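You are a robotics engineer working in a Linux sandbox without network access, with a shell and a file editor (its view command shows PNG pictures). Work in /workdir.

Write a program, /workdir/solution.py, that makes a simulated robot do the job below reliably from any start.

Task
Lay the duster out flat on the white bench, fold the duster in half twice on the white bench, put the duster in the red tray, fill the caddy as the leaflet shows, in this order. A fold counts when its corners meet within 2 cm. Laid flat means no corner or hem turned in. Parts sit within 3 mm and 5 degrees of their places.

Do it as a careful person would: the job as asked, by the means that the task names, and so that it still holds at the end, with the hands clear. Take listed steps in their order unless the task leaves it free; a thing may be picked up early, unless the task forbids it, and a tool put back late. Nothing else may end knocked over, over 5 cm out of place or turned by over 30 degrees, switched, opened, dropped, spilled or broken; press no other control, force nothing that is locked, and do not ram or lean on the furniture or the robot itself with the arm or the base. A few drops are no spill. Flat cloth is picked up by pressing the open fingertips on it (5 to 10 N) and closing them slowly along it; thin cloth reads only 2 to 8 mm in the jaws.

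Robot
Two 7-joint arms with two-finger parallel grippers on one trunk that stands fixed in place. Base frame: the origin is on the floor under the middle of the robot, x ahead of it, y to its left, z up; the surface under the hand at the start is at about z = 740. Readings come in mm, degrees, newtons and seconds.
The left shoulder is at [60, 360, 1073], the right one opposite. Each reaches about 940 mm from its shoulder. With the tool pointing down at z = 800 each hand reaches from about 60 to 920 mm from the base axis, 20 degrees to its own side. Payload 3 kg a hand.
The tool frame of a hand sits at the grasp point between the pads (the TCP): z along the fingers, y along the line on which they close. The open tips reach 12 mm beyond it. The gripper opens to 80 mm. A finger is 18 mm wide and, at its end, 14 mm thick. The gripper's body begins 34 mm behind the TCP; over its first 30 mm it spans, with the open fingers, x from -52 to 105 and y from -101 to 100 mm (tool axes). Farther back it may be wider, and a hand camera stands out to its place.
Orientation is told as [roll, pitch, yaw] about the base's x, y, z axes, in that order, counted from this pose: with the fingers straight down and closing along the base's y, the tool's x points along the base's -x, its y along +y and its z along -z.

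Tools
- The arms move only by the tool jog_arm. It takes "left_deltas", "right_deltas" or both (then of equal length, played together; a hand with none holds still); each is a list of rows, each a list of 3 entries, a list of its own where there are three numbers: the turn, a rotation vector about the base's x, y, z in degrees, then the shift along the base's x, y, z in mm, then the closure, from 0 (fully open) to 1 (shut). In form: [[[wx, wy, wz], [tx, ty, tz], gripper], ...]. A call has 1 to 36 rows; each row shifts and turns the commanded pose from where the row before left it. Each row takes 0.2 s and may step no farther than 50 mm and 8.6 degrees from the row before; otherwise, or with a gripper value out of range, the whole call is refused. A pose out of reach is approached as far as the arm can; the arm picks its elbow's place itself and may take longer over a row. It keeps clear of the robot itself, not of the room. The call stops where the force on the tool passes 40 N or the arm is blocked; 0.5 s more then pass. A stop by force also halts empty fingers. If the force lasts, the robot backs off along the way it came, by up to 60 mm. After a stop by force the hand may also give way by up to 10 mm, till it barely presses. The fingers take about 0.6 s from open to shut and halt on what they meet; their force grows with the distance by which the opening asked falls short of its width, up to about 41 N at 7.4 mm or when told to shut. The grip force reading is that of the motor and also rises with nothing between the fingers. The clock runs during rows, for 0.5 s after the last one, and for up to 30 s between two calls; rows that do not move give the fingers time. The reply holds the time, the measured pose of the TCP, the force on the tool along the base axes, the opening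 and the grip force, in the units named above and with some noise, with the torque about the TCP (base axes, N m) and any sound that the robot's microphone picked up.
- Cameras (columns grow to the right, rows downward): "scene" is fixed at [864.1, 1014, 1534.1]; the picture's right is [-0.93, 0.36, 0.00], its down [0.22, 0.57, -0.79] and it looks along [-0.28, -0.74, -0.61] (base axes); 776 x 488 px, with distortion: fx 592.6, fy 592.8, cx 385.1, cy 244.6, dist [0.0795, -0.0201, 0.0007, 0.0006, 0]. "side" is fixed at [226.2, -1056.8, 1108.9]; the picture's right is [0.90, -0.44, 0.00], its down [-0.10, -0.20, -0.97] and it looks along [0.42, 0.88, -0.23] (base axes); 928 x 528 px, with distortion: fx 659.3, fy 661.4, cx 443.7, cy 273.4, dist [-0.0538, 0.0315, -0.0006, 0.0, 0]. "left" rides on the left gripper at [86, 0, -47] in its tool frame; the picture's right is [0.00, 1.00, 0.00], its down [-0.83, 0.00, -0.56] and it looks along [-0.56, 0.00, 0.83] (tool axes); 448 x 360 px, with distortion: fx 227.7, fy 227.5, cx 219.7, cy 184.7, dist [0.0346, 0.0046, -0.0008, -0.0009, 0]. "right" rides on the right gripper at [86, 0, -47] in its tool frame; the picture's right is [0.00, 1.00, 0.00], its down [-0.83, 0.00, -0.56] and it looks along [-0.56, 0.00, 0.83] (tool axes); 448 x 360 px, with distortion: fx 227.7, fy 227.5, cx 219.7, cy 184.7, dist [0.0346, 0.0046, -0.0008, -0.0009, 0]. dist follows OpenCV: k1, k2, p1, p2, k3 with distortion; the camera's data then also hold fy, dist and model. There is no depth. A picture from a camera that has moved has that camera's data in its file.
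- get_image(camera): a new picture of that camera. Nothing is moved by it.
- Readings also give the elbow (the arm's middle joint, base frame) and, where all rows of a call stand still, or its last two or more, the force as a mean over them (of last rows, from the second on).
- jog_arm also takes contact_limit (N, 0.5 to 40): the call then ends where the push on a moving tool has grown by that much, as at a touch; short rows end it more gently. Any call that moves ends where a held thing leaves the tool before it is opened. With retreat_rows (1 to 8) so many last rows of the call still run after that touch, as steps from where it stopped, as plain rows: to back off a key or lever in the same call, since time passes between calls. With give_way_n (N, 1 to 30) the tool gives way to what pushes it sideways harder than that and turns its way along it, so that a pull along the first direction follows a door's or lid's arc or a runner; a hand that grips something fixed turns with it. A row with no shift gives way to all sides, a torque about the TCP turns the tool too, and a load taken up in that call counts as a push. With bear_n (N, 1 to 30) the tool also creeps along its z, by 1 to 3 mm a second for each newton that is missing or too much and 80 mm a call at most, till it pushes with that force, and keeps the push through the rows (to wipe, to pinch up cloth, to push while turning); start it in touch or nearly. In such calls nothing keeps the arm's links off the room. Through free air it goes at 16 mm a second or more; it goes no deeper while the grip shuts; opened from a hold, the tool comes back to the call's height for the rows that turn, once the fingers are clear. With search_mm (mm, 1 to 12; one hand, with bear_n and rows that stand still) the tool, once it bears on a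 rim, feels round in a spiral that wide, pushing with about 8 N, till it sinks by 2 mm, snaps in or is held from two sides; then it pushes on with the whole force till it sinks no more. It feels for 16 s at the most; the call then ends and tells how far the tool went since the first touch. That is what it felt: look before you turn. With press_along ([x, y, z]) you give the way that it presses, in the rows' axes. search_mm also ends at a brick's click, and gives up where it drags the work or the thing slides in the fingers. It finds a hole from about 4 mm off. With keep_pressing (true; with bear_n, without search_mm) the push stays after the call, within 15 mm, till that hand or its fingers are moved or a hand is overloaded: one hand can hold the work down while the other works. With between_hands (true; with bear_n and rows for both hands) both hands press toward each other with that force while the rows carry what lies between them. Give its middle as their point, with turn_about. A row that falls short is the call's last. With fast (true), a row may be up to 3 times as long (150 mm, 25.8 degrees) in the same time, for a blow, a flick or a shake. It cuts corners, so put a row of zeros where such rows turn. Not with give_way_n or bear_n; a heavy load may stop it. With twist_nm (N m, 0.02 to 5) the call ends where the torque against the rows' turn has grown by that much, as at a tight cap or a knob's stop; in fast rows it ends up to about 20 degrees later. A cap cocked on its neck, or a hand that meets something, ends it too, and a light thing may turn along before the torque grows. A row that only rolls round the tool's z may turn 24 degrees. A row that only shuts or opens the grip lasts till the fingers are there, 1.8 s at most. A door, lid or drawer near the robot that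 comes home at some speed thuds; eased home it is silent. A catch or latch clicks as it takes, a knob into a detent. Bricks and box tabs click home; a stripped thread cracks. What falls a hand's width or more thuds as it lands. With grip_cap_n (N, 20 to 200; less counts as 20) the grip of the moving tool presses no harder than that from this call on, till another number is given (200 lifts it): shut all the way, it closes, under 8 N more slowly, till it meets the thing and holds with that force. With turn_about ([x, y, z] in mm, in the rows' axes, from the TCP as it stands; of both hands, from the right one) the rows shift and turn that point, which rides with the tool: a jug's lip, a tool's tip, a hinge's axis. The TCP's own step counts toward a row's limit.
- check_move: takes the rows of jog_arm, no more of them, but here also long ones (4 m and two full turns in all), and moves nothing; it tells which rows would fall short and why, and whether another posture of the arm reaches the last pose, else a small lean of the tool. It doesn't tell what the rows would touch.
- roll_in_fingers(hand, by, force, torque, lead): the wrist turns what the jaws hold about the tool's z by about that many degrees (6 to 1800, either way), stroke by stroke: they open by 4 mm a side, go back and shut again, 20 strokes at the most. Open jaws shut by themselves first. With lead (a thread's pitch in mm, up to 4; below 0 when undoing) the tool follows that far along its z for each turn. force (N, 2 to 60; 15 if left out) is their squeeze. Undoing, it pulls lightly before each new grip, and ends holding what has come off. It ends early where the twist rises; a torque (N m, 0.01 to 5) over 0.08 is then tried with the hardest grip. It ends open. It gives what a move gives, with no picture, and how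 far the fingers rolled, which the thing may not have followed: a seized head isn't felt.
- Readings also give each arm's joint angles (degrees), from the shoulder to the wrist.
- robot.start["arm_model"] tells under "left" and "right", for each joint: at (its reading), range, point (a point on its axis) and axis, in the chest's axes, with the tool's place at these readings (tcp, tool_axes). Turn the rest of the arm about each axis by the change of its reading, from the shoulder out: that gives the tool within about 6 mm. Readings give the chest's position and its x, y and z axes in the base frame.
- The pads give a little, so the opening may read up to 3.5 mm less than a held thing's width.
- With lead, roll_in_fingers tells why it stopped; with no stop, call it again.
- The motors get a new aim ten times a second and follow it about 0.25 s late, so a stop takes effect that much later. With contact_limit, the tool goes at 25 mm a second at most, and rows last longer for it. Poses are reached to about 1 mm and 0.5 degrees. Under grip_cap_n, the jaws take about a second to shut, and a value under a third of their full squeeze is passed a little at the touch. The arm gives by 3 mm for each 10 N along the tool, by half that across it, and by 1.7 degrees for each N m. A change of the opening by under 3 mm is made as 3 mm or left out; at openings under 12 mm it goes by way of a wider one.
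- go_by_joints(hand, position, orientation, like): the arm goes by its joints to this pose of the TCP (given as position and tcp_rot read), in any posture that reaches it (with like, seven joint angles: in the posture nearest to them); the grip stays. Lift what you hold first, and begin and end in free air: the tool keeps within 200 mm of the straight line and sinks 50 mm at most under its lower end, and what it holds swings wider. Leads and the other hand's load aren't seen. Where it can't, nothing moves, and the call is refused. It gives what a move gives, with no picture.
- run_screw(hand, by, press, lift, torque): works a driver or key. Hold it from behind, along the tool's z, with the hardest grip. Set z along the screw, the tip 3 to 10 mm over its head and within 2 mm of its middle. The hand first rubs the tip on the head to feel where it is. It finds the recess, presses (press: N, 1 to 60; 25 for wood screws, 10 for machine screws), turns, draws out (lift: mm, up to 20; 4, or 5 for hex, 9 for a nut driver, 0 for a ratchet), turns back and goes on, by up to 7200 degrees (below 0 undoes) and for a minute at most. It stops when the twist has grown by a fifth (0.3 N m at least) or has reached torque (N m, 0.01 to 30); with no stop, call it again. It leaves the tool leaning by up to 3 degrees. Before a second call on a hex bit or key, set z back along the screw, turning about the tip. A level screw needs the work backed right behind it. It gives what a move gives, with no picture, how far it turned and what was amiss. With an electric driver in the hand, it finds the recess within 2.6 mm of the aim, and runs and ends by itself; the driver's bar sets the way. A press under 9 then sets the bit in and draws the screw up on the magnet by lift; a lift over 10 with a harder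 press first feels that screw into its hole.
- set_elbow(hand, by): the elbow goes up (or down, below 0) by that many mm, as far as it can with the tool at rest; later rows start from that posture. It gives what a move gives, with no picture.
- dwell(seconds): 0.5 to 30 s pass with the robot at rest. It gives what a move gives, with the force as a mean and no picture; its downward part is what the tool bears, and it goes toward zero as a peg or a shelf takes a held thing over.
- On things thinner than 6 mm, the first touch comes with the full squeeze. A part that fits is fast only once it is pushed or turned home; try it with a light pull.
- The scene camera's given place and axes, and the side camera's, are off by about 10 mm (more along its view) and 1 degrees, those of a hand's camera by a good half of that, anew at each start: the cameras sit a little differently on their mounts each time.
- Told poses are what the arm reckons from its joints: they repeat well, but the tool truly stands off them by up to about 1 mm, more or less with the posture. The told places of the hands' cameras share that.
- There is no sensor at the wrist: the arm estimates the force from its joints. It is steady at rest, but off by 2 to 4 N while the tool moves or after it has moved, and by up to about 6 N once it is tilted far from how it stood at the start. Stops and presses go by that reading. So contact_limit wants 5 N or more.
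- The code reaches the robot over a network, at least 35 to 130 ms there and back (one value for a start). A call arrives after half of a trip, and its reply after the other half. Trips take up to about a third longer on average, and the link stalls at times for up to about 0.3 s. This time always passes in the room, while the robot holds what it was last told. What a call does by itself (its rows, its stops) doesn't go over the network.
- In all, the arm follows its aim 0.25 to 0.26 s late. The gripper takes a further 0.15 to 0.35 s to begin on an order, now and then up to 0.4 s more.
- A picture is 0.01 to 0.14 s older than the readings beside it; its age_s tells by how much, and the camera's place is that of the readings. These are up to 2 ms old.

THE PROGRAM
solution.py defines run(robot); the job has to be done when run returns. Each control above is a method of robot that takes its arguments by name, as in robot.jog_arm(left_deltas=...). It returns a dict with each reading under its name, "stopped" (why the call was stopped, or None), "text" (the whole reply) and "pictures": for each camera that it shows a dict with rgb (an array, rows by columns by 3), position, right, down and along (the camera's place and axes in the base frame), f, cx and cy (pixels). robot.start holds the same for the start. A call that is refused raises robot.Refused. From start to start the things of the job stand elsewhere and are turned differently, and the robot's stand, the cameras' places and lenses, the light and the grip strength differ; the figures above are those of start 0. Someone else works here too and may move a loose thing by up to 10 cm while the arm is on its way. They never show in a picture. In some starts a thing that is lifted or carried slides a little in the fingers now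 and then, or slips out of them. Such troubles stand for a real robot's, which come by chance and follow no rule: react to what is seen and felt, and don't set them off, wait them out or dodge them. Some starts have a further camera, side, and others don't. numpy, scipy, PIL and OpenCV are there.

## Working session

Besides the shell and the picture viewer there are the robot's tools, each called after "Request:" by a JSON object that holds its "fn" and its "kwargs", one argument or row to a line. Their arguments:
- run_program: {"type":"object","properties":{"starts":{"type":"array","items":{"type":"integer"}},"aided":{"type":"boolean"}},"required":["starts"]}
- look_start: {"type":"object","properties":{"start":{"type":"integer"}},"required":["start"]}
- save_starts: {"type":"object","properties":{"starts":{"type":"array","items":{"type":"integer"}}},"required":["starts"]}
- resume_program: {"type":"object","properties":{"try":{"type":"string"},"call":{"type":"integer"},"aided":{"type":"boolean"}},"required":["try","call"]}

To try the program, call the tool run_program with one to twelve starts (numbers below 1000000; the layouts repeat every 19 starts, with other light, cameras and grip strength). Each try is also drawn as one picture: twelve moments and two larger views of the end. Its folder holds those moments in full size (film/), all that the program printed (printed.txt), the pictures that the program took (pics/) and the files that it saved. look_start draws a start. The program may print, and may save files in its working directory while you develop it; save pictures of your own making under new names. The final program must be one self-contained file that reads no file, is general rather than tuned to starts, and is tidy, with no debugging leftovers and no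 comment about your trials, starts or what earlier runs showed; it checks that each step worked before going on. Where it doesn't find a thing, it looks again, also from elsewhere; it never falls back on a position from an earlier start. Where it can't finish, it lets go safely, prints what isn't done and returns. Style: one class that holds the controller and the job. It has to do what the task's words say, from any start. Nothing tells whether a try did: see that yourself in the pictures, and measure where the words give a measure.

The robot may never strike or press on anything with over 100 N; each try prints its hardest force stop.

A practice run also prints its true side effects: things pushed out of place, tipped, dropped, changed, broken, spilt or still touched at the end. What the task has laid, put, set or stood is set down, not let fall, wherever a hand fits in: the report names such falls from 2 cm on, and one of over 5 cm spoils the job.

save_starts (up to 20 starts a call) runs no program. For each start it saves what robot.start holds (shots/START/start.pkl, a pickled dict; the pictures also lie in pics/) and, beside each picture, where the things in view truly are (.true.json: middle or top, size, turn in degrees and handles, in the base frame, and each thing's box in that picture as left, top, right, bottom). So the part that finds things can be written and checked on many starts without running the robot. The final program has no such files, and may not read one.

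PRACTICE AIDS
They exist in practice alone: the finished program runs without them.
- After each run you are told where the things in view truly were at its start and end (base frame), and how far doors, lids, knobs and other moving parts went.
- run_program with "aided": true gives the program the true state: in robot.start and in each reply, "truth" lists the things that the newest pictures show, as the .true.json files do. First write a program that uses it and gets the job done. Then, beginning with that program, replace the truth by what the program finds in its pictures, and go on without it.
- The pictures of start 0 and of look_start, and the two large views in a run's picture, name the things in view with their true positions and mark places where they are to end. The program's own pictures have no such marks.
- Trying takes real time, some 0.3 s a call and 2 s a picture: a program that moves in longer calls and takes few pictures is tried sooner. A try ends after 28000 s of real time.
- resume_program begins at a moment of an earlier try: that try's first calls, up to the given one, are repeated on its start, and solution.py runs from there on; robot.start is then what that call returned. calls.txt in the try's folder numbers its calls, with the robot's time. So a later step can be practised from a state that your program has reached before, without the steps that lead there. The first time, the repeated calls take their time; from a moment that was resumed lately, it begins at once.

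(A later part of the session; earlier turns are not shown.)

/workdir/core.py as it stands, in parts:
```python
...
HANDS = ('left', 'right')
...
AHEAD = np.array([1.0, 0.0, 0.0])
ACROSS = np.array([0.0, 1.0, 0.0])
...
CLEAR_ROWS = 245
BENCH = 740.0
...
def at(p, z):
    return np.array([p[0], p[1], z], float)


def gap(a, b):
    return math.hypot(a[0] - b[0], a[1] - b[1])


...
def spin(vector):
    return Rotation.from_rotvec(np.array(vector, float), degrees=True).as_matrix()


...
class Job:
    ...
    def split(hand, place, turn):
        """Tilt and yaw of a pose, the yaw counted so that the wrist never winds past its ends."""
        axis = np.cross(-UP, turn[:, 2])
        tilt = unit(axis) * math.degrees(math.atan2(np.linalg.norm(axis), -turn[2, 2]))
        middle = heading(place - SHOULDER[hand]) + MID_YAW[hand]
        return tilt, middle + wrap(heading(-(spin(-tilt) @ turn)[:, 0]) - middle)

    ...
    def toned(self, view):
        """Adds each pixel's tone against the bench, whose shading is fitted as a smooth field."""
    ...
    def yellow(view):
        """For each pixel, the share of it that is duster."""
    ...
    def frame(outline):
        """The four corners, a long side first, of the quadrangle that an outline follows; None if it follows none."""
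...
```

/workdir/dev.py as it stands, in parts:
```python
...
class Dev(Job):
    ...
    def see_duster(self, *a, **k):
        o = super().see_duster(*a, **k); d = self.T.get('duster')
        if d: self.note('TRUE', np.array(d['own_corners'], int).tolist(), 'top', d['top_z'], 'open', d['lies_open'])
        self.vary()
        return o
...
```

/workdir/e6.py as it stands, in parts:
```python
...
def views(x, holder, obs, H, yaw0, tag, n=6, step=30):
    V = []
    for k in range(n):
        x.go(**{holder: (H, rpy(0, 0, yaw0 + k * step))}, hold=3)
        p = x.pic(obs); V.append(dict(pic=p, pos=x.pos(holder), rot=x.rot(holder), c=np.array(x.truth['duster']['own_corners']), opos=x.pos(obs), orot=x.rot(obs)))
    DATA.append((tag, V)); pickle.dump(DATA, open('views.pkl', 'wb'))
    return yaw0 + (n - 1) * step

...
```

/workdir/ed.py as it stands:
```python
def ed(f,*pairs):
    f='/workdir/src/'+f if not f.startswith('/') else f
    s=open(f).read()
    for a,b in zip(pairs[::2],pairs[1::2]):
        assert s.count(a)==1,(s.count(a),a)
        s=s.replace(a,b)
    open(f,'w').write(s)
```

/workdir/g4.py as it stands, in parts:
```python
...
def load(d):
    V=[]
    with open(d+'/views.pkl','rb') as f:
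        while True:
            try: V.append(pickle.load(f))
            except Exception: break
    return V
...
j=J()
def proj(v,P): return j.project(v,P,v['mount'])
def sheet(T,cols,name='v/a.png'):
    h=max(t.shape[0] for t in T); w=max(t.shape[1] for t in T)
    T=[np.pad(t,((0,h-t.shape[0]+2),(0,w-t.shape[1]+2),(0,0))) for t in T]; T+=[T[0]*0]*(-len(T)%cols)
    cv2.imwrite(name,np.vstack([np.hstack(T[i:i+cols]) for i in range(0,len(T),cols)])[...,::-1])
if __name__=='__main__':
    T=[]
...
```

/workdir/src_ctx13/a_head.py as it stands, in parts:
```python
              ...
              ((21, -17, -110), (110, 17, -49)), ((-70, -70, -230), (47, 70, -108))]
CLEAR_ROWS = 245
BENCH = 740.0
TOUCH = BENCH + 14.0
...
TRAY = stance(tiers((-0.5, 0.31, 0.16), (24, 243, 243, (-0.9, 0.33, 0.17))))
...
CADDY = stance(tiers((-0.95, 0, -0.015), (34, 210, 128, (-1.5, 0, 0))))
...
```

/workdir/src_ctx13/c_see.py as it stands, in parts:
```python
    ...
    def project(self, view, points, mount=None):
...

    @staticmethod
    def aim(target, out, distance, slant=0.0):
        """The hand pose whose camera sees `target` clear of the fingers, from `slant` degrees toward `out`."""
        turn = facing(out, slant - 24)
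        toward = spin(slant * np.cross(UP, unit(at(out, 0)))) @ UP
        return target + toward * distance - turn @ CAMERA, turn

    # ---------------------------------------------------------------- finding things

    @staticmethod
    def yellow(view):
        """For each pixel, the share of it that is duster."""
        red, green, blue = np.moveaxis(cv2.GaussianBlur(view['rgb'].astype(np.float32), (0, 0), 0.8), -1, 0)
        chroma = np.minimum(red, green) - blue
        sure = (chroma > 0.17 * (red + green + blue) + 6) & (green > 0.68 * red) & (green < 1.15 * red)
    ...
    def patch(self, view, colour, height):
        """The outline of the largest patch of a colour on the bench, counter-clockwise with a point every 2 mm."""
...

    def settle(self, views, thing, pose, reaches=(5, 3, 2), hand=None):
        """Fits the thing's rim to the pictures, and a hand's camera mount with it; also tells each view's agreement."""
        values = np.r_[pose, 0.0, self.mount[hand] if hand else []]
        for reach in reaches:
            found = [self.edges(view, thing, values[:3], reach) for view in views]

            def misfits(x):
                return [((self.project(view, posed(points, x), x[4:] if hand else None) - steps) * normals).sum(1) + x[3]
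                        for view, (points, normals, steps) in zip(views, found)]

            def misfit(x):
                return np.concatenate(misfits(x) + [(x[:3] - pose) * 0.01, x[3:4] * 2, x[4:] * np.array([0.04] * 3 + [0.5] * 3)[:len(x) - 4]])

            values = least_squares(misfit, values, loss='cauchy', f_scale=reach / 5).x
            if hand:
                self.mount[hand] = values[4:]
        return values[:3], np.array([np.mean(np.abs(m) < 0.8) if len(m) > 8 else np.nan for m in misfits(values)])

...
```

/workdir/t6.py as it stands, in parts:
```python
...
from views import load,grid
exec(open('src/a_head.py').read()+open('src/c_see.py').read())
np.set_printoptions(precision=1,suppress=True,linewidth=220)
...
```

View /workdir/v/a.png

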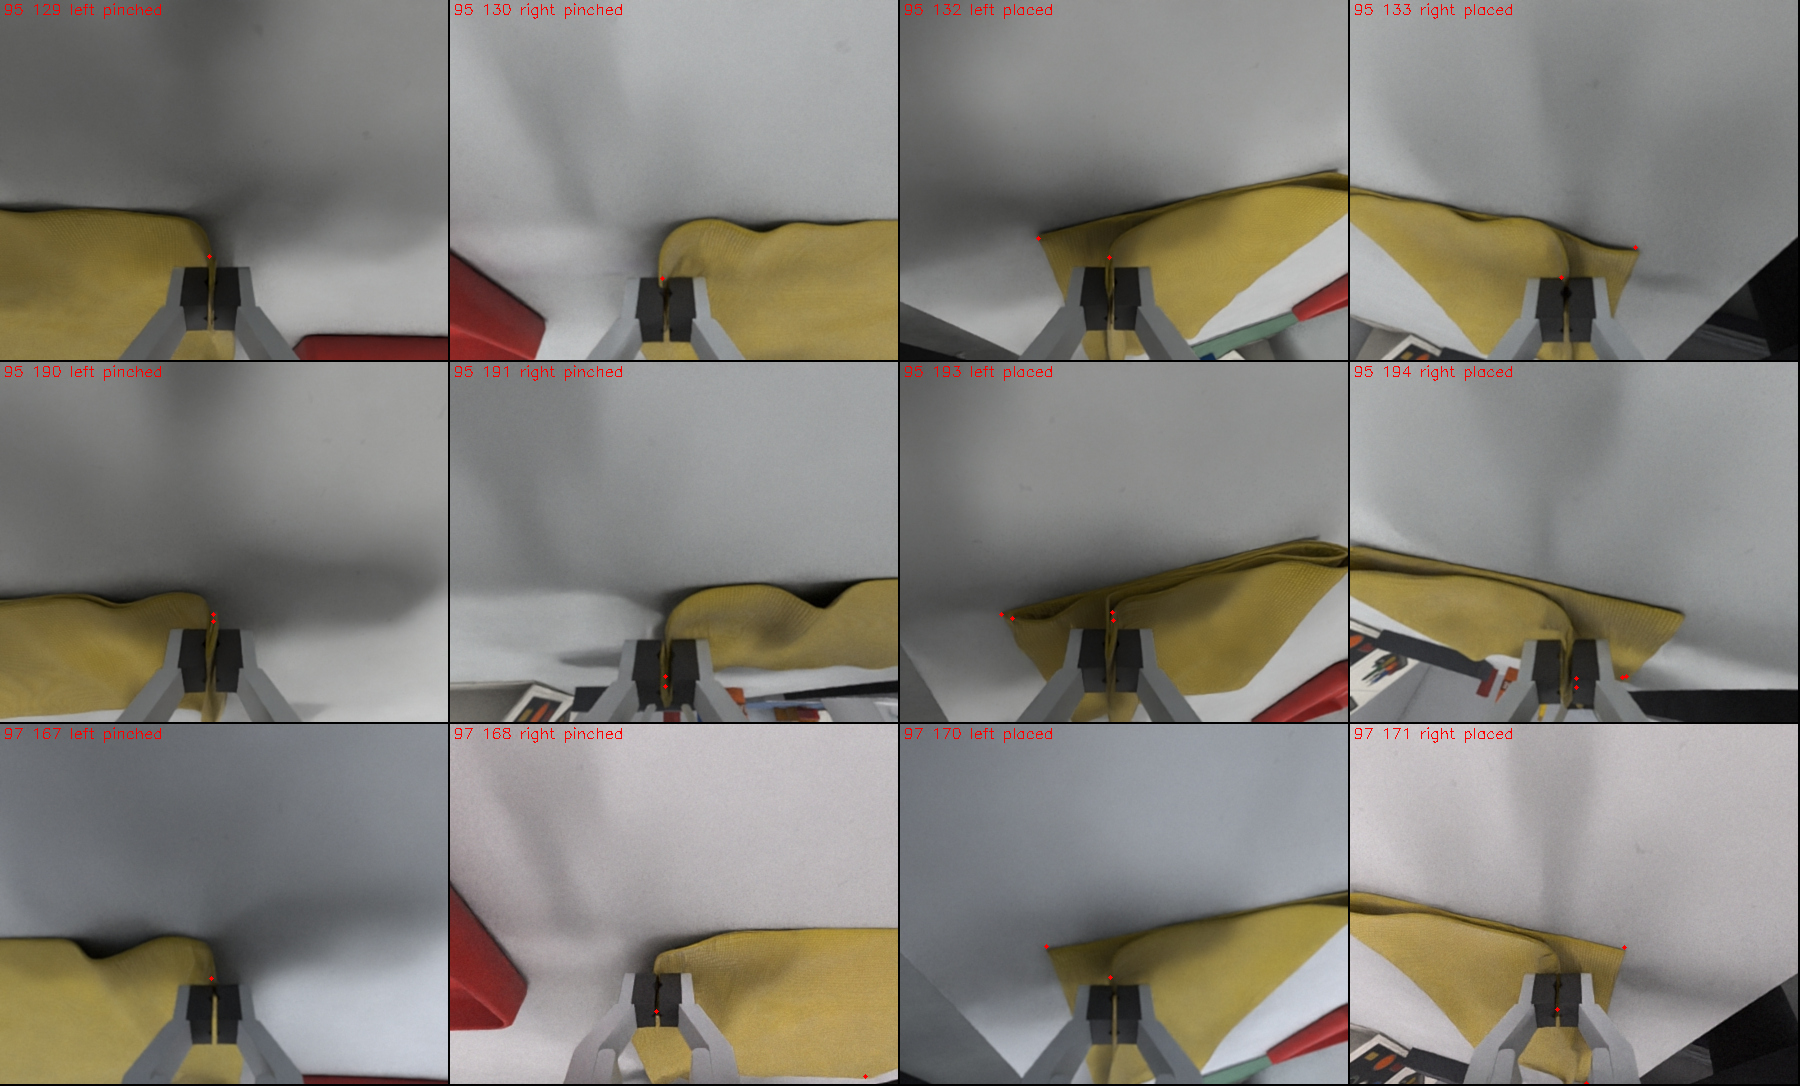

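```bash
cd /workdir; cat > h1.py <<'E'
import sys,glob
from g4 import *
from core import *
R=[]
for d in sorted(glob.glob('runs/048_*')):
    for v in load(d):
        if v['last']=='placed':
            c=np.array(v['truth']['duster']['own_corners'],float); t=v['tcp']; h=v['camera']
            side=1 if h=='left' else -1
            guess=at(t,0)+np.array([-27,side*13,0])
            low=c[c[:,2]<744]
            if not len(low): continue
            k=low[np.argmin(np.linalg.norm(low[:,:2]-guess[:2],axis=1))]
            if gap(k,guess)>30: continue
            along,inward=-side*ACROSS,AHEAD
            g=np.stack(np.meshgrid(np.arange(-30,40,0.5),np.arange(-30,40,0.5)),-1)
            for lev in (1.0,):
                px=proj(v,at(guess,BENCH+lev)+g@np.array([along,inward])).astype(np.float32)
                p=g[cv2.remap(Job.yellow(v),px,None,cv2.INTER_LINEAR)>0.5]
                tip=p[np.argmin(p.sum(1))]
                hem=np.median([p[np.abs(p[:,0]-a)<0.3,1].min(initial=99) for a in tip[0]+np.arange(4,14)])
                sid=np.median([p[np.abs(p[:,1]-a)<0.3,0].min(initial=99) for a in tip[1]+np.arange(4,14)])
                tr=np.array([(k-guess)@along,(k-guess)@inward])
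                print(d[14:],v['n'],h,'tip err',(tip-tr).round(1),'edges err',(np.array([sid,hem])-tr).round(1),'mount',v['mount'].round(1))
E
python3 h1.py
```

```text
100 468 right tip err [ 6.9 -3.4] edges err [ 4.1 -7.1] mount [ 1.8  3.5 -6.8 -0.   0.1  0.3]
102 233 right tip err [1.9 1.1] edges err [0.9 2.1] mount [-2.2 -2.   3.5  0.2  0.1  0.1]
102 346 left tip err [0.6 0.5] edges err [1.1 1.2] mount [-2.8  1.1 -4.6 -0.2  0.4  0.3]
102 610 left tip err [2.7 0.2] edges err [ 1.2 18.9] mount [-2.8  1.1 -4.6 -0.2  0.4  0.3]
102 795 left tip err [0.4 1.3] edges err [-1.3  2.8] mount [-2.8  1.1 -4.6 -0.2  0.4  0.3]
102 796 right tip err [ 2.6 -1.5] edges err [ 2.6 11.5] mount [-2.2 -2.   3.5  0.2  0.1  0.1]
103 228 left tip err [0.  0.3] edges err [ 0.  -0.7] mount [-0.4  2.6 13.3 -0.2 -0.   0.5]
103 336 left tip err [-0.3  1.4] edges err [0.4 6.9] mount [-0.4  2.6 13.3 -0.2 -0.   0.5]
103 427 left tip err [-0.2  1.3] edges err [-1.2 10.8] mount [-0.4  2.6 13.3 -0.2 -0.   0.5]
103 492 left tip err [-6.4  2.9] edges err [-9.9 40.4] mount [-0.4  2.6 13.3 -0.2 -0.   0.5]
105 349 left tip err [-2.1  1. ] edges err [-3.1 18.5] mount [ 4.4  0.3 -3.9 -0.2 -0.4 -0. ]
105 694 right tip err [-0.1  0.2] edges err [-0.4  1.2] mount [ 1.6 -1.6 -9.2  0.2  1.  -0.6]
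105 738 left tip err [-3.9 -2. ] edges err [-4.4  9.5] mount [ 4.4  0.3 -3.9 -0.2 -0.4 -0. ]
106 277 left tip err [0.3 3.6] edges err [-0.2  5.9] mount [4.2 3.5 0.3 0.2 0.4 0.8]
106 278 right tip err [ 6.1 -0.3] edges err [ 7.9 -1.3] mount [-2.   2.  -6.2  0.3 -0.4 -0.5]
106 321 left tip err [1.4 3.1] edges err [3.7 0.6] mount [4.2 3.5 0.3 0.2 0.4 0.8]
106 541 right tip err [ 5.2 -0.5] edges err [5.2 2. ] mount [-2.   2.  -6.2  0.3 -0.4 -0.5]
110 161 left tip err [2.1 2.4] edges err [2.1 2.4] mount [ 3.8  2.9 -9.6 -0.1  0.1  0.4]
112 280 left tip err [5.1 2.6] edges err [5.1 5.1] mount [-3.5 -1.6 -0.3 -0.5  0.4  0.3]
112 281 right tip err [-7.2  0.1] edges err [-11.2  15.9] mount [ 2.9  4.7  0.8 -0.2 -0.3 -0.3]
112 493 right tip err [4.7 1. ] edges err [5.2 1.5] mount [ 2.9  4.7  0.8 -0.2 -0.3 -0.3]
112 798 right tip err [2.8 0.8] edges err [ 2.3 50.6] mount [ 2.9  4.7  0.8 -0.2 -0.3 -0.3]
113 662 right tip err [ 5.  -0.5] edges err [ 6.5 -1.5] mount [ 0.3  3.4  8.3 -0.  -0.3  0. ]
113 746 left tip err [1.1 0.7] edges err [2.1 2.2] mount [-4.5  2.4 -5.2 -0.5  0.   0.7]
95 132 left tip err [1.1 0.7] edges err [0.6 3.9] mount [ 1.8 -2.9 -2.5 -0.5  0.9 -0.4]
95 133 right tip err [6.1 0.7] edges err [ 7.9 19.2] mount [ 2.  -2.4 -1.1  0.8 -0.1  0.4]
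95 193 left tip err [-2.3 -1.7] edges err [-5.   2.3] mount [ 1.8 -2.9 -2.5 -0.5  0.9 -0.4]
97 170 left tip err [2.4 2. ] edges err [2.9 5.8] mount [ 4.   0.2 -9.2  0.1 -0.1  0.4]
97 171 right tip err [3.5 0. ] edges err [ 3.5 23.5] mount [  5.2   4.4 -17.7   0.2   0.2   0.4]
97 254 left tip err [1.9 1. ] edges err [1.4 2.5] mount [ 4.   0.2 -9.2  0.1 -0.1  0.4]
97 255 right tip err [2.3 0.9] edges err [1.8 1.4] mount [  5.2   4.4 -17.7   0.2   0.2   0.4]
97 380 right tip err [ 4.2 -0.2] edges err [4.2 2.1] mount [  5.2   4.4 -17.7   0.2   0.2   0.4]
97 522 left tip err [27.   6.3] edges err [99.   2.8] mount [ 4.   0.2 -9.2  0.1 -0.1  0.4]
98 147 right tip err [2.7 1.1] edges err [2.7 1.1] mount [ 2.7 -0.1  6.   0.4  0.2  0.2]
98 227 left tip err [1.4 6.7] edges err [ 2.9 12.2] mount [-0.1 -1.3 -5.5 -0.6  0.1 -0.6]
98 228 right tip err [4.5 0.4] edges err [2.5 7.6] mount [ 2.7 -0.1  6.   0.4  0.2  0.2]
98 378 left tip err [0.3 2.7] edges err [-1.2  3.2] mount [-0.1 -1.3 -5.5 -0.6  0.1 -0.6]
```

```bash
cd /workdir; cat > h2.py <<'E'
import sys,glob
from g4 import *
from core import *
T=[]
for st in (95,106,97,112):
    V=load('runs/048_start%d'%st)
    for h in HANDS:
        W=[v for v in V if v['camera']==h][:7]
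        print(st,h,[round(v['width'],1) for v in W])
        m=np.max([v['rgb'] for v in W],0)
        T.append(cv2.resize(m[220:],None,fx=2,fy=2,interpolation=cv2.INTER_CUBIC))
sheet(T,2)
E
python3 h2.py
```

```text
95 left [80.0, 80.0, 80.0, 80.0, 80.0, 80.0, 2.5]
95 right [80.0, 80.0, 80.0, 80.0, 80.0, 80.0, 80.0]
106 left [80.0, 80.0, 80.0, 80.0, 80.0, 80.0, 1.9]
106 right [80.0, 80.0, 80.0, 80.0, 80.0, 80.0, 80.0]
97 left [80.0, 80.0, 80.0, 80.0, 80.0, 80.0, 1.8]
97 right [80.0, 80.0, 80.0, 80.0, 80.0, 80.0, 80.0]
112 left [80.1, 80.1, 80.1, 80.1, 80.1, 80.1, 1.8]
112 right [80.1, 80.1, 80.1, 80.1, 80.1, 80.1, 80.1]
```

View /workdir/v/a.png

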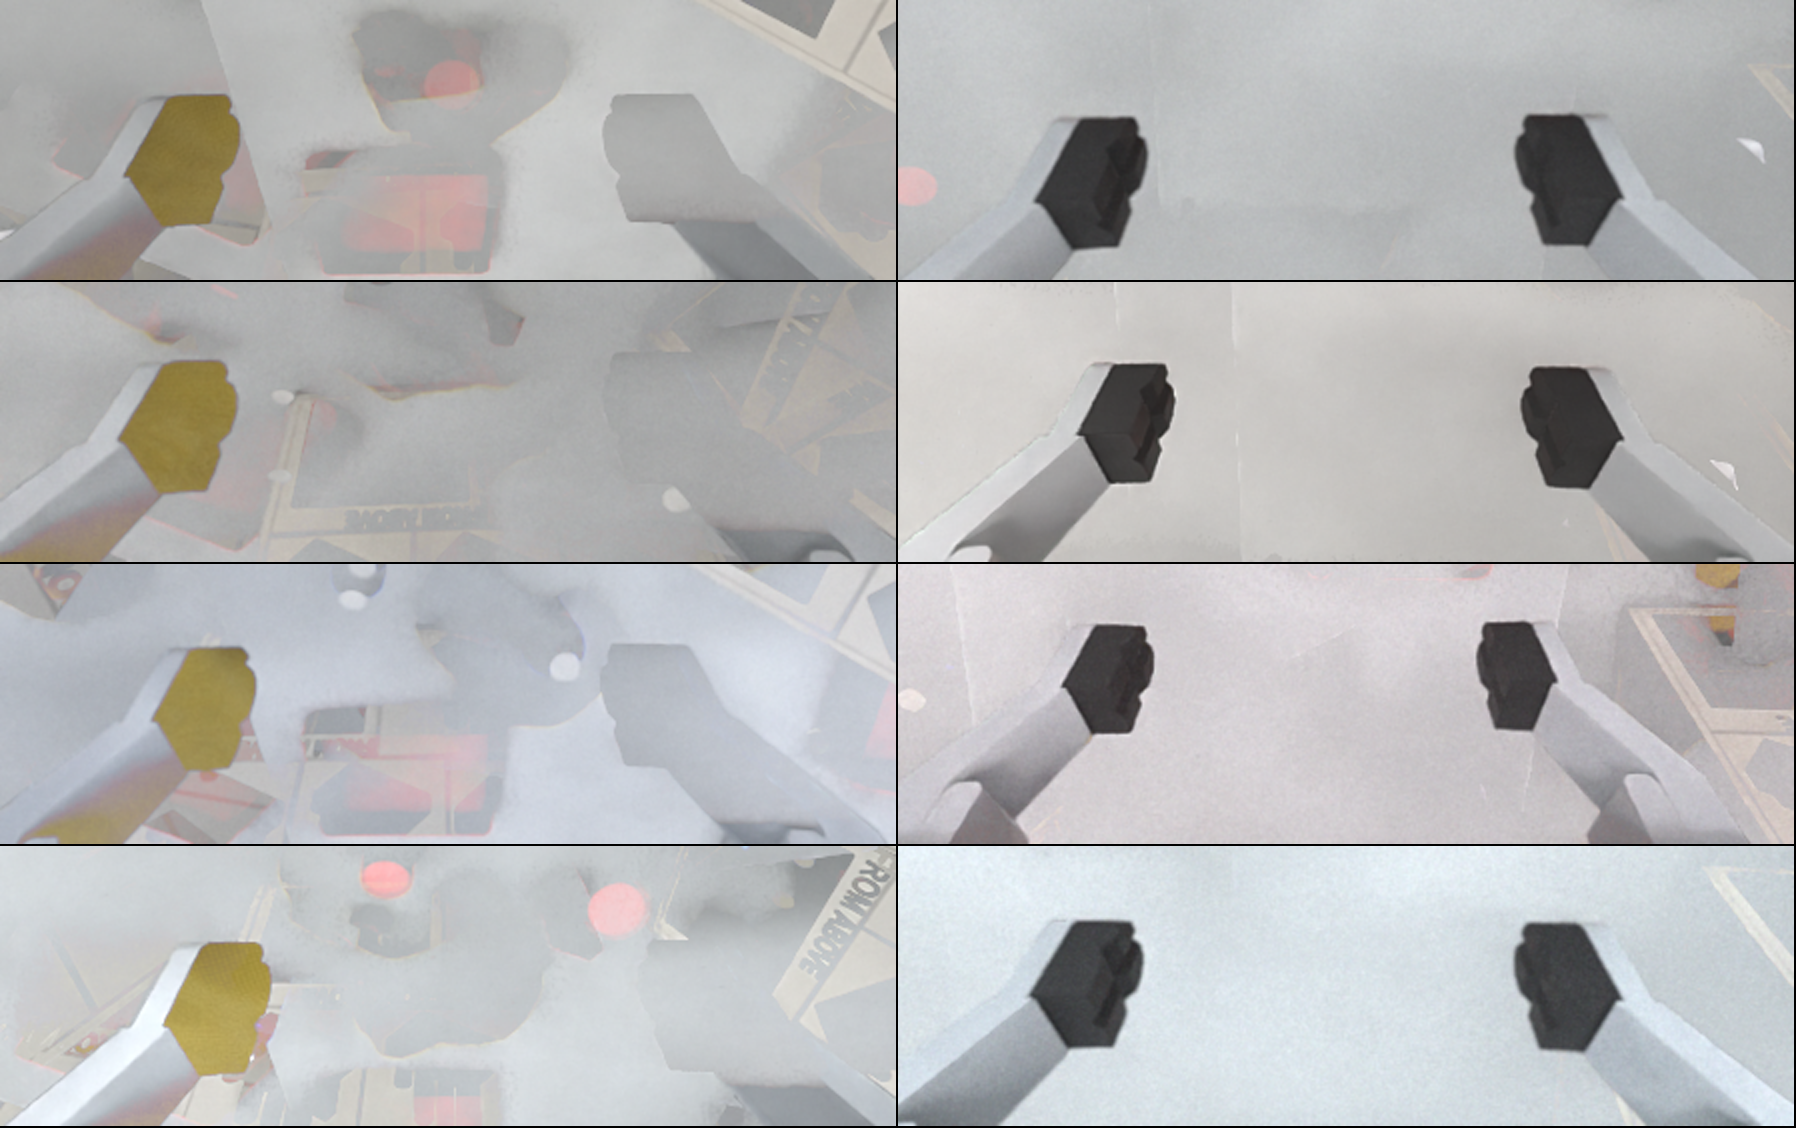

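```bash
cd /workdir; cat > h3.py <<'E'
import sys,glob,pickle
from g4 import *
from core import *
def pads(views):
    light=np.max([v['soft'].sum(2) for v in views],0); light[:CLEAR_ROWS-15]=light.max()
    dark=(light<0.45*np.median(light[CLEAR_ROWS:])).astype(np.uint8)
    _,_,stats,mid=cv2.connectedComponentsWithStats(cv2.morphologyEx(dark,cv2.MORPH_OPEN,np.ones((5,5),np.uint8)))
    k=1+np.argsort(-stats[1:,4])[:2]; k=k[np.argsort(mid[k,0])]
    return mid[k],stats[k,4]
D=[]
for run in ('048','025','023','020'):
  for d in sorted(glob.glob('runs/%s_*'%run)):
    try: V=load(d)
    except Exception: continue
    for h in HANDS:
        W=[]
        for v in V:
            if v['camera']==h:
                if np.any(v['mount']): fit=v['mount']; break
                W.append(v)
        else: fit=None
        W=[j.toned(v) for v in W if v.get('width',80)>79]
        if not W or 'tcp' not in W[0]: continue
        m,a=pads(W); v=W[-1]
        loc=v['turn'].T@(v['place']-v['tcp']); ax=v['turn'].T@v['axes']
        (fx,fy),(cx,cy)=v['focal'],v['centre']
        flat=cv2.undistortPoints(m.reshape(-1,1,2),np.array([[fx,0,cx],[0,fy,cy],[0,0,1]]),v['dist'])[:,0]
        rays=np.column_stack([flat,np.ones(2)])@ax.T
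        s=92/(rays[1,1]-rays[0,1]); P=loc+rays*s
        D.append((d,h,m,P,fit)); print(d[5:],h,len(W),a,loc.round(1),P.mean(0).round(1),(P[1]-P[0]).round(1),None if fit is None else fit.round(1))
pickle.dump(D,open('v/pads.pkl','wb'))
P=np.array([x[3].mean(0) for x in D]); print(P.mean(0),P.std(0),len(P))
E
python3 h3.py | awk 'NR<=30 || /^\[/'
```

```text
048_start100 left 6 [1955 1934] [ 86.6   0.3 -47.8] [-0.7  0.3 10.8] [ 0.7 92.   0.5] [ 1.1  1.7 -6.4 -1.4 -0.1  0.4]
048_start100 right 7 [2003 1892] [ 84.1  -0.2 -47.7] [-5.1 -1.8  9.9] [ 0.8 92.   0.4] [ 1.8  3.5 -6.8 -0.   0.1  0.3]
048_start102 left 6 [1992 2160] [ 86.2  -0.7 -47.6] [-2.5  1.8  7.3] [ 0.4 92.   0.2] [-2.8  1.1 -4.6 -0.2  0.4  0.3]
048_start102 right 7 [2619 2756] [ 85.9   1.2 -47.8] [-2.2  3.8 -2.8] [ 0.3 92.   0.1] [-2.2 -2.   3.5  0.2  0.1  0.1]
048_start103 left 6 [3741 3815] [ 86.1  -0.7 -47.7] [10.   0.1 -7.1] [ 0.6 92.   0.4] [-0.4  2.6 13.3 -0.2 -0.   0.5]
048_start103 right 7 [2535 2542] [ 86.1   1.3 -47.2] [0.5 2.5 1.9] [ 0.3 92.   0.1] [-2.4  1.8  1.8  0.1  0.6 -0.1]
048_start104 left 6 [3337 3792] [ 86.2  -0.2 -47.6] [ 5.7  3.2 -8. ] [ 0.1 92.  -0.1] None
048_start104 right 7 [2267 2318] [ 85.5   0.8 -47.9] [-3.3  2.4  3.1] [ 0.4 92.   0.4] [-1.6  2.6 -1.8  0.8  0.1  0.3]
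048_start105 left 6 [2244 2153] [ 85.5  -0.3 -47.7] [-2.1 -3.   6.4] [-0.6 92.  -0.3] [ 4.4  0.3 -3.9 -0.2 -0.4 -0. ]
048_start105 right 7 [1982 1805] [ 86.7   0.6 -47.4] [-7.7 -3.4  8.2] [-0.  92.  -0.1] [ 1.6 -1.6 -9.2  0.2  1.  -0.6]
048_start106 left 6 [2486 2216] [ 86.5  -0.3 -47.4] [ 2.1 -4.2  4.5] [ 1.5 92.   0.8] [4.2 3.5 0.3 0.2 0.4 0.8]
048_start106 right 7 [1971 2110] [ 84.6   0.3 -47.9] [-6.6  2.5  7.3] [-0.6 92.  -0.3] [-2.   2.  -6.2  0.3 -0.4 -0.5]
048_start110 left 6 [1785 1668] [ 85.3  -0.6 -47.8] [-6.4 -3.4 12.8] [ 0.6 92.   0.3] [ 3.8  2.9 -9.6 -0.1  0.1  0.4]
048_start110 right 7 [1952 2054] [ 86.4   0.3 -47.5] [-4.5  2.6  8.8] [-0. 92. -0.] [-3.   4.  -7.2  1.1  0.2  0.1]
048_start112 left 6 [2278 2500] [ 85.7   0.9 -47.9] [-1.8  4.1  1.7] [ 0.2 92.   0.3] [-3.5 -1.6 -0.3 -0.5  0.4  0.3]
048_start112 right 7 [2426 2310] [ 85.4  -1.5 -47.5] [ 1.3 -3.6  4.2] [-0.6 92.  -0.4] [ 2.9  4.7  0.8 -0.2 -0.3 -0.3]
048_start113 left 6 [1863 2156] [ 86.5   0.  -47.8] [-0.6  5.6  9. ] [ 0.8 92.   0.5] [-4.5  2.4 -5.2 -0.5  0.   0.7]
048_start113 right 7 [3096 3151] [ 84.7   0.3 -47.6] [ 3.1  1.3 -3.5] [-0.1 92.  -0.1] [ 0.3  3.4  8.3 -0.  -0.3  0. ]
048_start95 left 6 [2507 2227] [ 86.   -0.7 -47.7] [-2.6 -4.5  2.7] [ 0.3 92.   0.1] [ 1.8 -2.9 -2.5 -0.5  0.9 -0.4]
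048_start95 right 7 [2431 2339] [ 85.8   1.  -47.4] [-5.9 -0.3  0.2] [ 0.5 92.   0.4] [ 2.  -2.4 -1.1  0.8 -0.1  0.4]
048_start97 left 6 [2051 1886] [ 85.8  -0.7 -47.8] [-5.2 -3.   7.2] [ 0.6 92.   0.3] [ 4.   0.2 -9.2  0.1 -0.1  0.4]
048_start97 right 7 [1690 1489] [ 84.8   0.9 -45. ] [-8.8 -4.7 18.7] [ 0.5 92.   0.3] [  5.2   4.4 -17.7   0.2   0.2   0.4]
048_start98 left 6 [1996 1983] [ 86.2  -0.1 -47.7] [-4.5  0.4  7.9] [-0.6 92.  -0.4] [-0.1 -1.3 -5.5 -0.6  0.1 -0.6]
048_start98 right 7 [3123 2806] [ 85.3   1.  -47.8] [ 0.7 -2.6 -3.8] [ 0.1 92.   0.1] [ 2.7 -0.1  6.   0.4  0.2  0.2]
025_start69 left 6 [2242 2035] [ 85.5   0.3 -48. ] [-1.7 -3.7  7. ] [-0.2 92.  -0.2] None
025_start69 right 7 [2833 3188] [ 86.   -0.9 -47.4] [ 3.2  4.8 -3. ] [ 0.8 92.   0.6] [-6.8  3.4  7.4  0.2  0.6  0.5]
025_start70 left 6 [2170 2030] [ 85.8  -0.7 -47.9] [ 0.1 -3.6  8.7] [-0.1 92.  -0. ] None
025_start70 right 7 [2191 2305] [ 86.7   1.3 -47.4] [-1.   3.   3.8] [ 0.1 92.   0.3] [-0.5  1.6 -1.   0.3 -0.5  0.3]
025_start71 left 6 [2492 2446] [ 85.3  -0.7 -47.8] [-2.3 -3.2  0.5] [-0.9 92.  -0.5] None
025_start71 right 7 [2172 2435] [ 87.1   0.  -47.3] [-0.2  5.7  4.6] [ 0.7 92.   0.4] [-5.7  3.6 -1.3  0.5  0.3  0.5]
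[-1.10838184 -0.59635991  3.14934497] [4.67320536 4.09554183 5.4492619 ] 96
```

```bash
cd /workdir; cat > h4.py <<'E'
import sys,glob,pickle
from g4 import *
from core import *
D=pickle.load(open('v/pads.pkl','rb')); A=[];B=[]
for d,h,m,P,fit in D:
    if fit is None: continue
    V=[v for v in load(d) if v['camera']==h][:7]; v=[x for x in V if not np.any(x['mount'])][-1]
    (fx,fy),(cx,cy)=v['focal'],v['centre']
    flat=cv2.undistortPoints(m.reshape(-1,1,2),np.array([[fx,0,cx],[0,fy,cy],[0,0,1]]),v['dist'])[:,0]
    rays=np.column_stack([flat,np.ones(2)])@spin(fit[3:]).T
    s=92/(rays[1,0]-rays[0,0]); Q=fit[:3]+rays*s
    A.append(Q.mean(0)); B.append(v['turn'].T@(v['place']+v['axes']@Q.mean(0)-v['tcp']))
A=np.array(A);B=np.array(B); print(len(A),'cam',A.mean(0).round(2),A.std(0).round(2),'tool',B.mean(0).round(2),B.std(0).round(2))
for hh in HANDS:
    k=[x[1]==hh for x in D if x[4] is not None]; print(hh,A[k].mean(0).round(2),A[k].std(0).round(2),np.array([x[4] for x in D if x[4] is not None])[k].mean(0).round(2))
print(np.array([x[3].mean(0) for x in D]).mean(0))
v=load('runs/048_start95')[0]; print((v['turn'].T@v['axes']).round(3))
E
python3 h4.py
```

```text
60 cam [-3.000e-02  4.513e+01  9.063e+01] [0.57 0.99 0.85] tool [-2.48 -0.03  2.06] [1.41 0.96 0.71]
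left [ 0.42 43.56 90.03] [0.5  0.59 1.1 ] [ 0.88  1.01 -2.54 -0.44  0.21  0.2 ]
right [-0.14 45.52 90.78] [0.53 0.61 0.69] [0.28 2.49 0.07 0.3  0.08 0.06]
[-1.10838184 -0.59635991  3.14934497]
[[ 0.001 -0.828 -0.561]
 [ 1.     0.001  0.   ]
 [ 0.    -0.561  0.828]]
```

```bash
cd /workdir; python3 - <<'E'
from ed import ed
ed('a_head.py', "CLEAR_ROWS = 245\n", "PADS = np.array([[-46.0, 43.5, 90.5], [46.0, 43.5, 90.5]])\nCLEAR_ROWS = 245\n")
ed('c_see.py', '''    def settle(self, views, thing, pose, reaches=(5, 3, 2), hand=None):
        """Fits the thing's rim to the pictures, and a hand's camera mount with it; also tells each view's agreement."""
        values = np.r_[pose, 0.0, self.mount[hand] if hand else []]
''', '''    @staticmethod
    def pads(views):
        """The middles of the two open finger pads, which are dark in all of a hand's pictures."""
        light = np.max([view['soft'][CLEAR_ROWS - 15:].sum(2) for view in views], 0)
        dark = cv2.morphologyEx((light < 0.45 * np.median(light)).astype(np.uint8), cv2.MORPH_OPEN, np.ones((5, 5), np.uint8))
        _, _, stats, middles = cv2.connectedComponentsWithStats(dark)
        largest = 1 + np.argsort(-stats[1:, cv2.CC_STAT_AREA])[:2]
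        return np.array(sorted(middles[largest].tolist())) + (0, CLEAR_ROWS - 15)

    def settle(self, views, thing, pose, reaches=(5, 3, 2), hand=None):
        """Fits the thing's rim to the pictures, and a hand's camera mount with it; also tells each view's agreement."""
        values = np.r_[pose, 0.0, self.mount[hand] if hand else []]
        pads = self.pads(views) if hand else None
''',
'''                return np.concatenate(misfits(x) + [(x[:3] - pose) * 0.01, x[3:4] * 2, x[4:] * np.array([0.04] * 3 + [0.5] * 3)[:len(x) - 4]])
''', '''                own = [] if pads is None else [self.project(views[0], views[0]['place'] + PADS @ views[0]['axes'].T, x[4:]) - pads] * PADW
                return np.concatenate(misfits(x) + [np.ravel(own) * 0.25, (x[:3] - pose) * 0.01, x[3:4] * 2, x[4:] * np.array([0.04] * 3 + [0.5] * 3)[:len(x) - 4]])
''')
E
echo "PADW = 0" >> src/a_head.py.tmp; rm src/a_head.py.tmp; ./mk.sh e25.py
cat > h5.py <<'E'
import sys,glob,pickle
from g4 import *
import core
from core import *
from multiprocessing import Pool
def one(d):
    V=load(d); out={}
    T=V[-1]['truth']
    for w in (0,10,40):
        core.PADW=w; M={}
        for h in HANDS:
            W=[j.toned(v) for v in V if v['camera']==h and not np.any(v['mount'])]
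            T=W[-1]['truth']; j.mount[h]=np.zeros(6)
            t=[x for k,x in T.items() if k.split()[-1]==('tray' if h=='right' else 'caddy')][0]
            p0=np.r_[t['centre'][:2],t['yaw']]
            p,_=j.settle(W,TRAY if h=='right' else CADDY,p0+(4,-3,1),(12,6,3,2),h); M[h]=j.mount[h].copy()
            out[w,h,'obj']=[(p-p0)[:2]]
        for v in V:
            if 'duster' not in v['truth']: continue
            c=np.array(v['truth']['duster']['own_corners'],float); h=v['camera']
            if v['last']=='placed':
                side=1 if h=='left' else -1; guess=at(v['tcp'],0)+np.array([-27,side*13,0]); low=c[c[:,2]<744]
                if not len(low): continue
                k=low[np.argmin(np.linalg.norm(low[:,:2]-guess[:2],axis=1))]
                if gap(k,guess)>20: continue
                along,inward=-side*ACROSS,AHEAD
                g=np.stack(np.meshgrid(np.arange(-30,40,0.5),np.arange(-30,40,0.5)),-1)
                px=j.project(v,at(guess,BENCH+1)+g@np.array([along,inward]),M[h]).astype(np.float32)
                p=g[cv2.remap(Job.yellow(v),px,None,cv2.INTER_LINEAR)>0.5]
                out.setdefault((w,h,'tip'),[]).append(p[np.argmin(p.sum(1))]-[(k-guess)@along,(k-guess)@inward])
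            elif v['last'] is None and h=='right' and v['truth']['duster']['lies_open']>0.93 and v['place'][2]>1100 and np.any(v['mount']):
                j.near_edge,j.right_edge=250,-700; j.mount[h]=M[h]
                o=j.patch(v,j.yellow,2.0); b=j.frame(o) if o is not None else None
                if b is None: continue
                for k in c[c[:,2]<744]:
                    q=b[np.argmin(np.linalg.norm(b[:,:2]-k[:2],axis=1))]
                    if gap(q,k)<9: out.setdefault((w,h,'top far' if k[0]>c[:,0].mean() else 'top near'),[]).append((q-k)[:2])
    return d,{k:np.median(x,0) for k,x in out.items()}
if __name__=='__main__':
    R=Pool(8).map(one,sorted(glob.glob('runs/048_*')))
    for k in sorted(set(k for _,o in R for k in o),key=lambda k:(k[1],k[2],k[0])):
        a=np.array([o[k] for _,o in R if k in o]); print(k,len(a),'mean',a.mean(0).round(1),'sd',a.std(0).round(1))
E
nproc; time python3 h5.py
```

```text
2
(0, 'left', 'obj') 12 mean [0.4 0.6] sd [0.7 0.4]
(10, 'left', 'obj') 12 mean [0.4 0.6] sd [0.7 0.4]
(40, 'left', 'obj') 12 mean [0.4 0.6] sd [0.7 0.4]
(0, 'left', 'tip') 9 mean [0.9 1.8] sd [2.1 1.6]
(10, 'left', 'tip') 9 mean [0.5 1.7] sd [1.6 1.6]
(40, 'left', 'tip') 9 mean [0.6 1.6] sd [1.4 1.5]
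(0, 'right', 'obj') 12 mean [0.1 0.6] sd [0.9 1.1]
(10, 'right', 'obj') 12 mean [0.  0.6] sd [0.9 1.1]
(40, 'right', 'obj') 12 mean [0.  0.6] sd [0.9 1.1]
(0, 'right', 'tip') 9 mean [ 3.7 -0.2] sd [2.1 1.2]
(10, 'right', 'tip') 9 mean [2.9 0.1] sd [2.1 1.3]
(40, 'right', 'tip') 9 mean [1.7 0.3] sd [2.1 1.4]
(0, 'right', 'top far') 10 mean [-1.7  0.8] sd [2.2 1.5]
(10, 'right', 'top far') 10 mean [-1.7  0.8] sd [2.2 1.5]
(40, 'right', 'top far') 10 mean [-1.7  0.7] sd [2.3 1.6]
(0, 'right', 'top near') 11 mean [-1.6  0.2] sd [1.4 1.8]
(10, 'right', 'top near') 11 mean [-1.4  0.2] sd [1.4 1.7]
(40, 'right', 'top near') 11 mean [-1.1  0.3] sd [1.5 1.7]
real	0m37.300s
user	1m11.947s
sys	0m1.425s
```

```bash
cd /workdir; grep -n -B6 -A3 "NOFOLD 1" runs/048_start100/log.txt | cut -c1-260; for s in 105 106 113; do echo == $s; grep -B8 -A16 "draw_in" runs/048_start$s/log.txt | grep -v "joints\|press" | cut -c1-230; done
```

```text
314-[495 925.5|2384] press {'right': (754.5, -4.1)}
315-[496 926.8|2388] press {'right': (754.4, -0.1)}
316-[499 933.1|2409] left joints [62.0, -38.0, -38.0, 145.0, -24.0, 68.0, -50.0]
317-[499 933.1|2409] right joints [35.0, 21.0, -9.0, 117.0, 5.0, 42.0, -68.0]
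318-[501 936.5|2416] TRUE [[420, -14, 741], [749, -1, 747], [746, 2, 748], [423, -30, 750]] top 757.0 open 0.5
319-[501 936.5|2416] sheet [[747, 0], [420, -13], [428, -179], [762, -165]] folds 1 [-6.  0.  1.  0.] [3.4 3.5 5.4 4.2] shear -9 creases 189
320:[501 936.5|2416] NOFOLD 1 [[747.0, -0.0], [420.0, -13.0], [428.0, -179.0], [762.0, -165.0]]
321-[501 936.5|2416] spread 0.49 stale 0 draws 0 fumbles 0
322-[502 936.5|2417] DO ends 385 [([420.0, -19.0], 40, 0), ([760.0, -161.0], 40, 0)] lean 20
323-[505 946.0|2429] press {'left': (755.8, -2.0), 'right': (755.8, 0.0)}
== 105
[770 1422.1|3611] see_tray [ 751. -492.] [244. 244.] 1
[770 1422.1|3611] tray [ 7.511e+02 -4.917e+02  7.000e-01] err [-0.9 -0.7 -0.3]
[772 1425.4|3615] view True 100
[776 1429.6|3621] view True 78
[781 1435.9|3630] TRUE [[445, -171, 742], [447, -175, 741], [442, -176, 751], [441, -169, 753]] top 765.0 open 0.26
[781 1435.9|3630] sheet [[436, -339], [602, -343], [609, -178], [437, -172]] folds 2 [1. 0. 7. 2.] [6.9 2.6 3.2 3.1] shear -2 creases 176
[781 1435.9|3630] draw_in [ 602. -343.    0.] ((260, 855), (120, 855), (35, 798), (0, 774))
[787 1446.5|3656] pinched {'right': 4.5} ()
[792 1457.1|3707] SHORT {'left': ([420.0, 230.0, 1080.0], [420.0, 230.0, 1080.0]), 'right': ([808.0, -523.0, 931.0], [812.0, -494.0, 972.0])} ['row 4 (row 4: the arm is stretched; short by 6.0 mm and 3.0 degrees)']
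[793 1457.1|3710] TRUE [[701, -374, 759], [704, -374, 754], [702, -382, 758], [699, -377, 768]] top 768.0 open 0.26
[793 1457.1|3710] sheet [[692, -373], [664, -536], [828, -568], [862, -404]] folds 2 [1. 2. 3. 8.] [7.8 4.7 7.4 6.9] shear 0 creases 47
[797 1463.5|3719] SHORT {'left': ([420.0, 230.0, 1080.0], [420.0, 230.0, 1080.0]), 'right': ([717.0, -334.0, 1132.0], [779.0, -483.0, 1132.0])} ['row 5 (row 5: the arm is stretched; short by 37.0 mm and 0.0 degrees)']
[798 1463.5|3721] TRUE [[701, -374, 759], [704, -374, 754], [702, -382, 758], [699, -377, 768]] top 768.0 open 0.26
[799 1463.5|3721] draw_out [ 807. -537.    0.]
== 106
[355 710.5|2009] tray [ 7.034e+02 -4.408e+02  7.000e-01] err [ 0.4  1.2 -0.3]
[357 713.8|2014] view True 98
[361 718.1|2020] view True 78
[366 727.4|2030] left unwound [30.0, -30.0, -10.0, 147.0, -6.0, 63.0, -65.0]
[368 731.5|2036] TRUE [[384, -134, 742], [387, -119, 750], [409, -125, 759], [388, -127, 741]] top 763.0 open 0.27
[368 731.5|2036] sheet [[387, -293], [555, -287], [553, -121], [387, -122]] folds 2 [4. 0. 1. 6.] [9.8 2.5 2.2 3.5] shear 4 creases 132
[368 731.5|2036] draw_in [ 555. -287.    0.] ((260, 830), (120, 830), (35, 798), (0, 774))
[374 742.6|2064] pinched {'right': 4.7} ()
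[380 754.4|2106] TRUE [[643, -332, 746], [651, -325, 762], [667, -335, 766], [648, -326, 745]] top 767.0 open 0.26
[380 754.4|2106] sheet [[617, -486], [777, -521], [810, -362], [648, -323]] folds 2 [-1. -2.  2.  1.] [3.3 3.3 1.6 2.6] shear -8 creases 138
[384 760.1|2114] SHORT {'left': ([420.0, 230.0, 1080.0], [420.0, 230.0, 1080.0]), 'right': ([718.0, -363.0, 1132.0], [777.0, -427.0, 1132.0])} ['row 5 (row 5: the arm is stretched; short by 44.0 mm and 0.0 degrees)']
[385 760.1|2117] TRUE [[643, -332, 746], [651, -325, 762], [667, -335, 766], [648, -326, 745]] top 767.0 open 0.26
[386 760.1|2117] draw_out [ 755. -488.    0.]
[392 771.2|2149] pinched {'right': 2.8} ()
== 113
[778 1459.8|3834] tray [ 7.525e+02 -4.920e+02 -3.000e-01] err [-0.5  2.  -0.3]
[780 1463.0|3837] view True 100
[784 1467.3|3842] view True 78
[789 1475.0|3851] left unwound [30.0, -30.0, -9.0, 147.0, -6.0, 63.0, -66.0]
[791 1478.3|3858] TRUE [[440, -172, 753], [459, -177, 747], [433, -181, 741], [437, -177, 753]] top 769.0 open 0.27
[791 1478.3|3858] sheet [[438, -173], [438, -340], [603, -341], [608, -175]] folds 2 [ 2. -0.  1.  5.] [3.  2.5 3.5 2. ] shear -2 creases 138
[791 1478.3|3858] draw_in [ 603. -341.    0.] ((260, 855), (120, 855), (35, 798), (0, 774))
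[797 1489.5|3886] pinched {'right': 2.6} ()
[798 1495.1|3909] END TimeUp()
```

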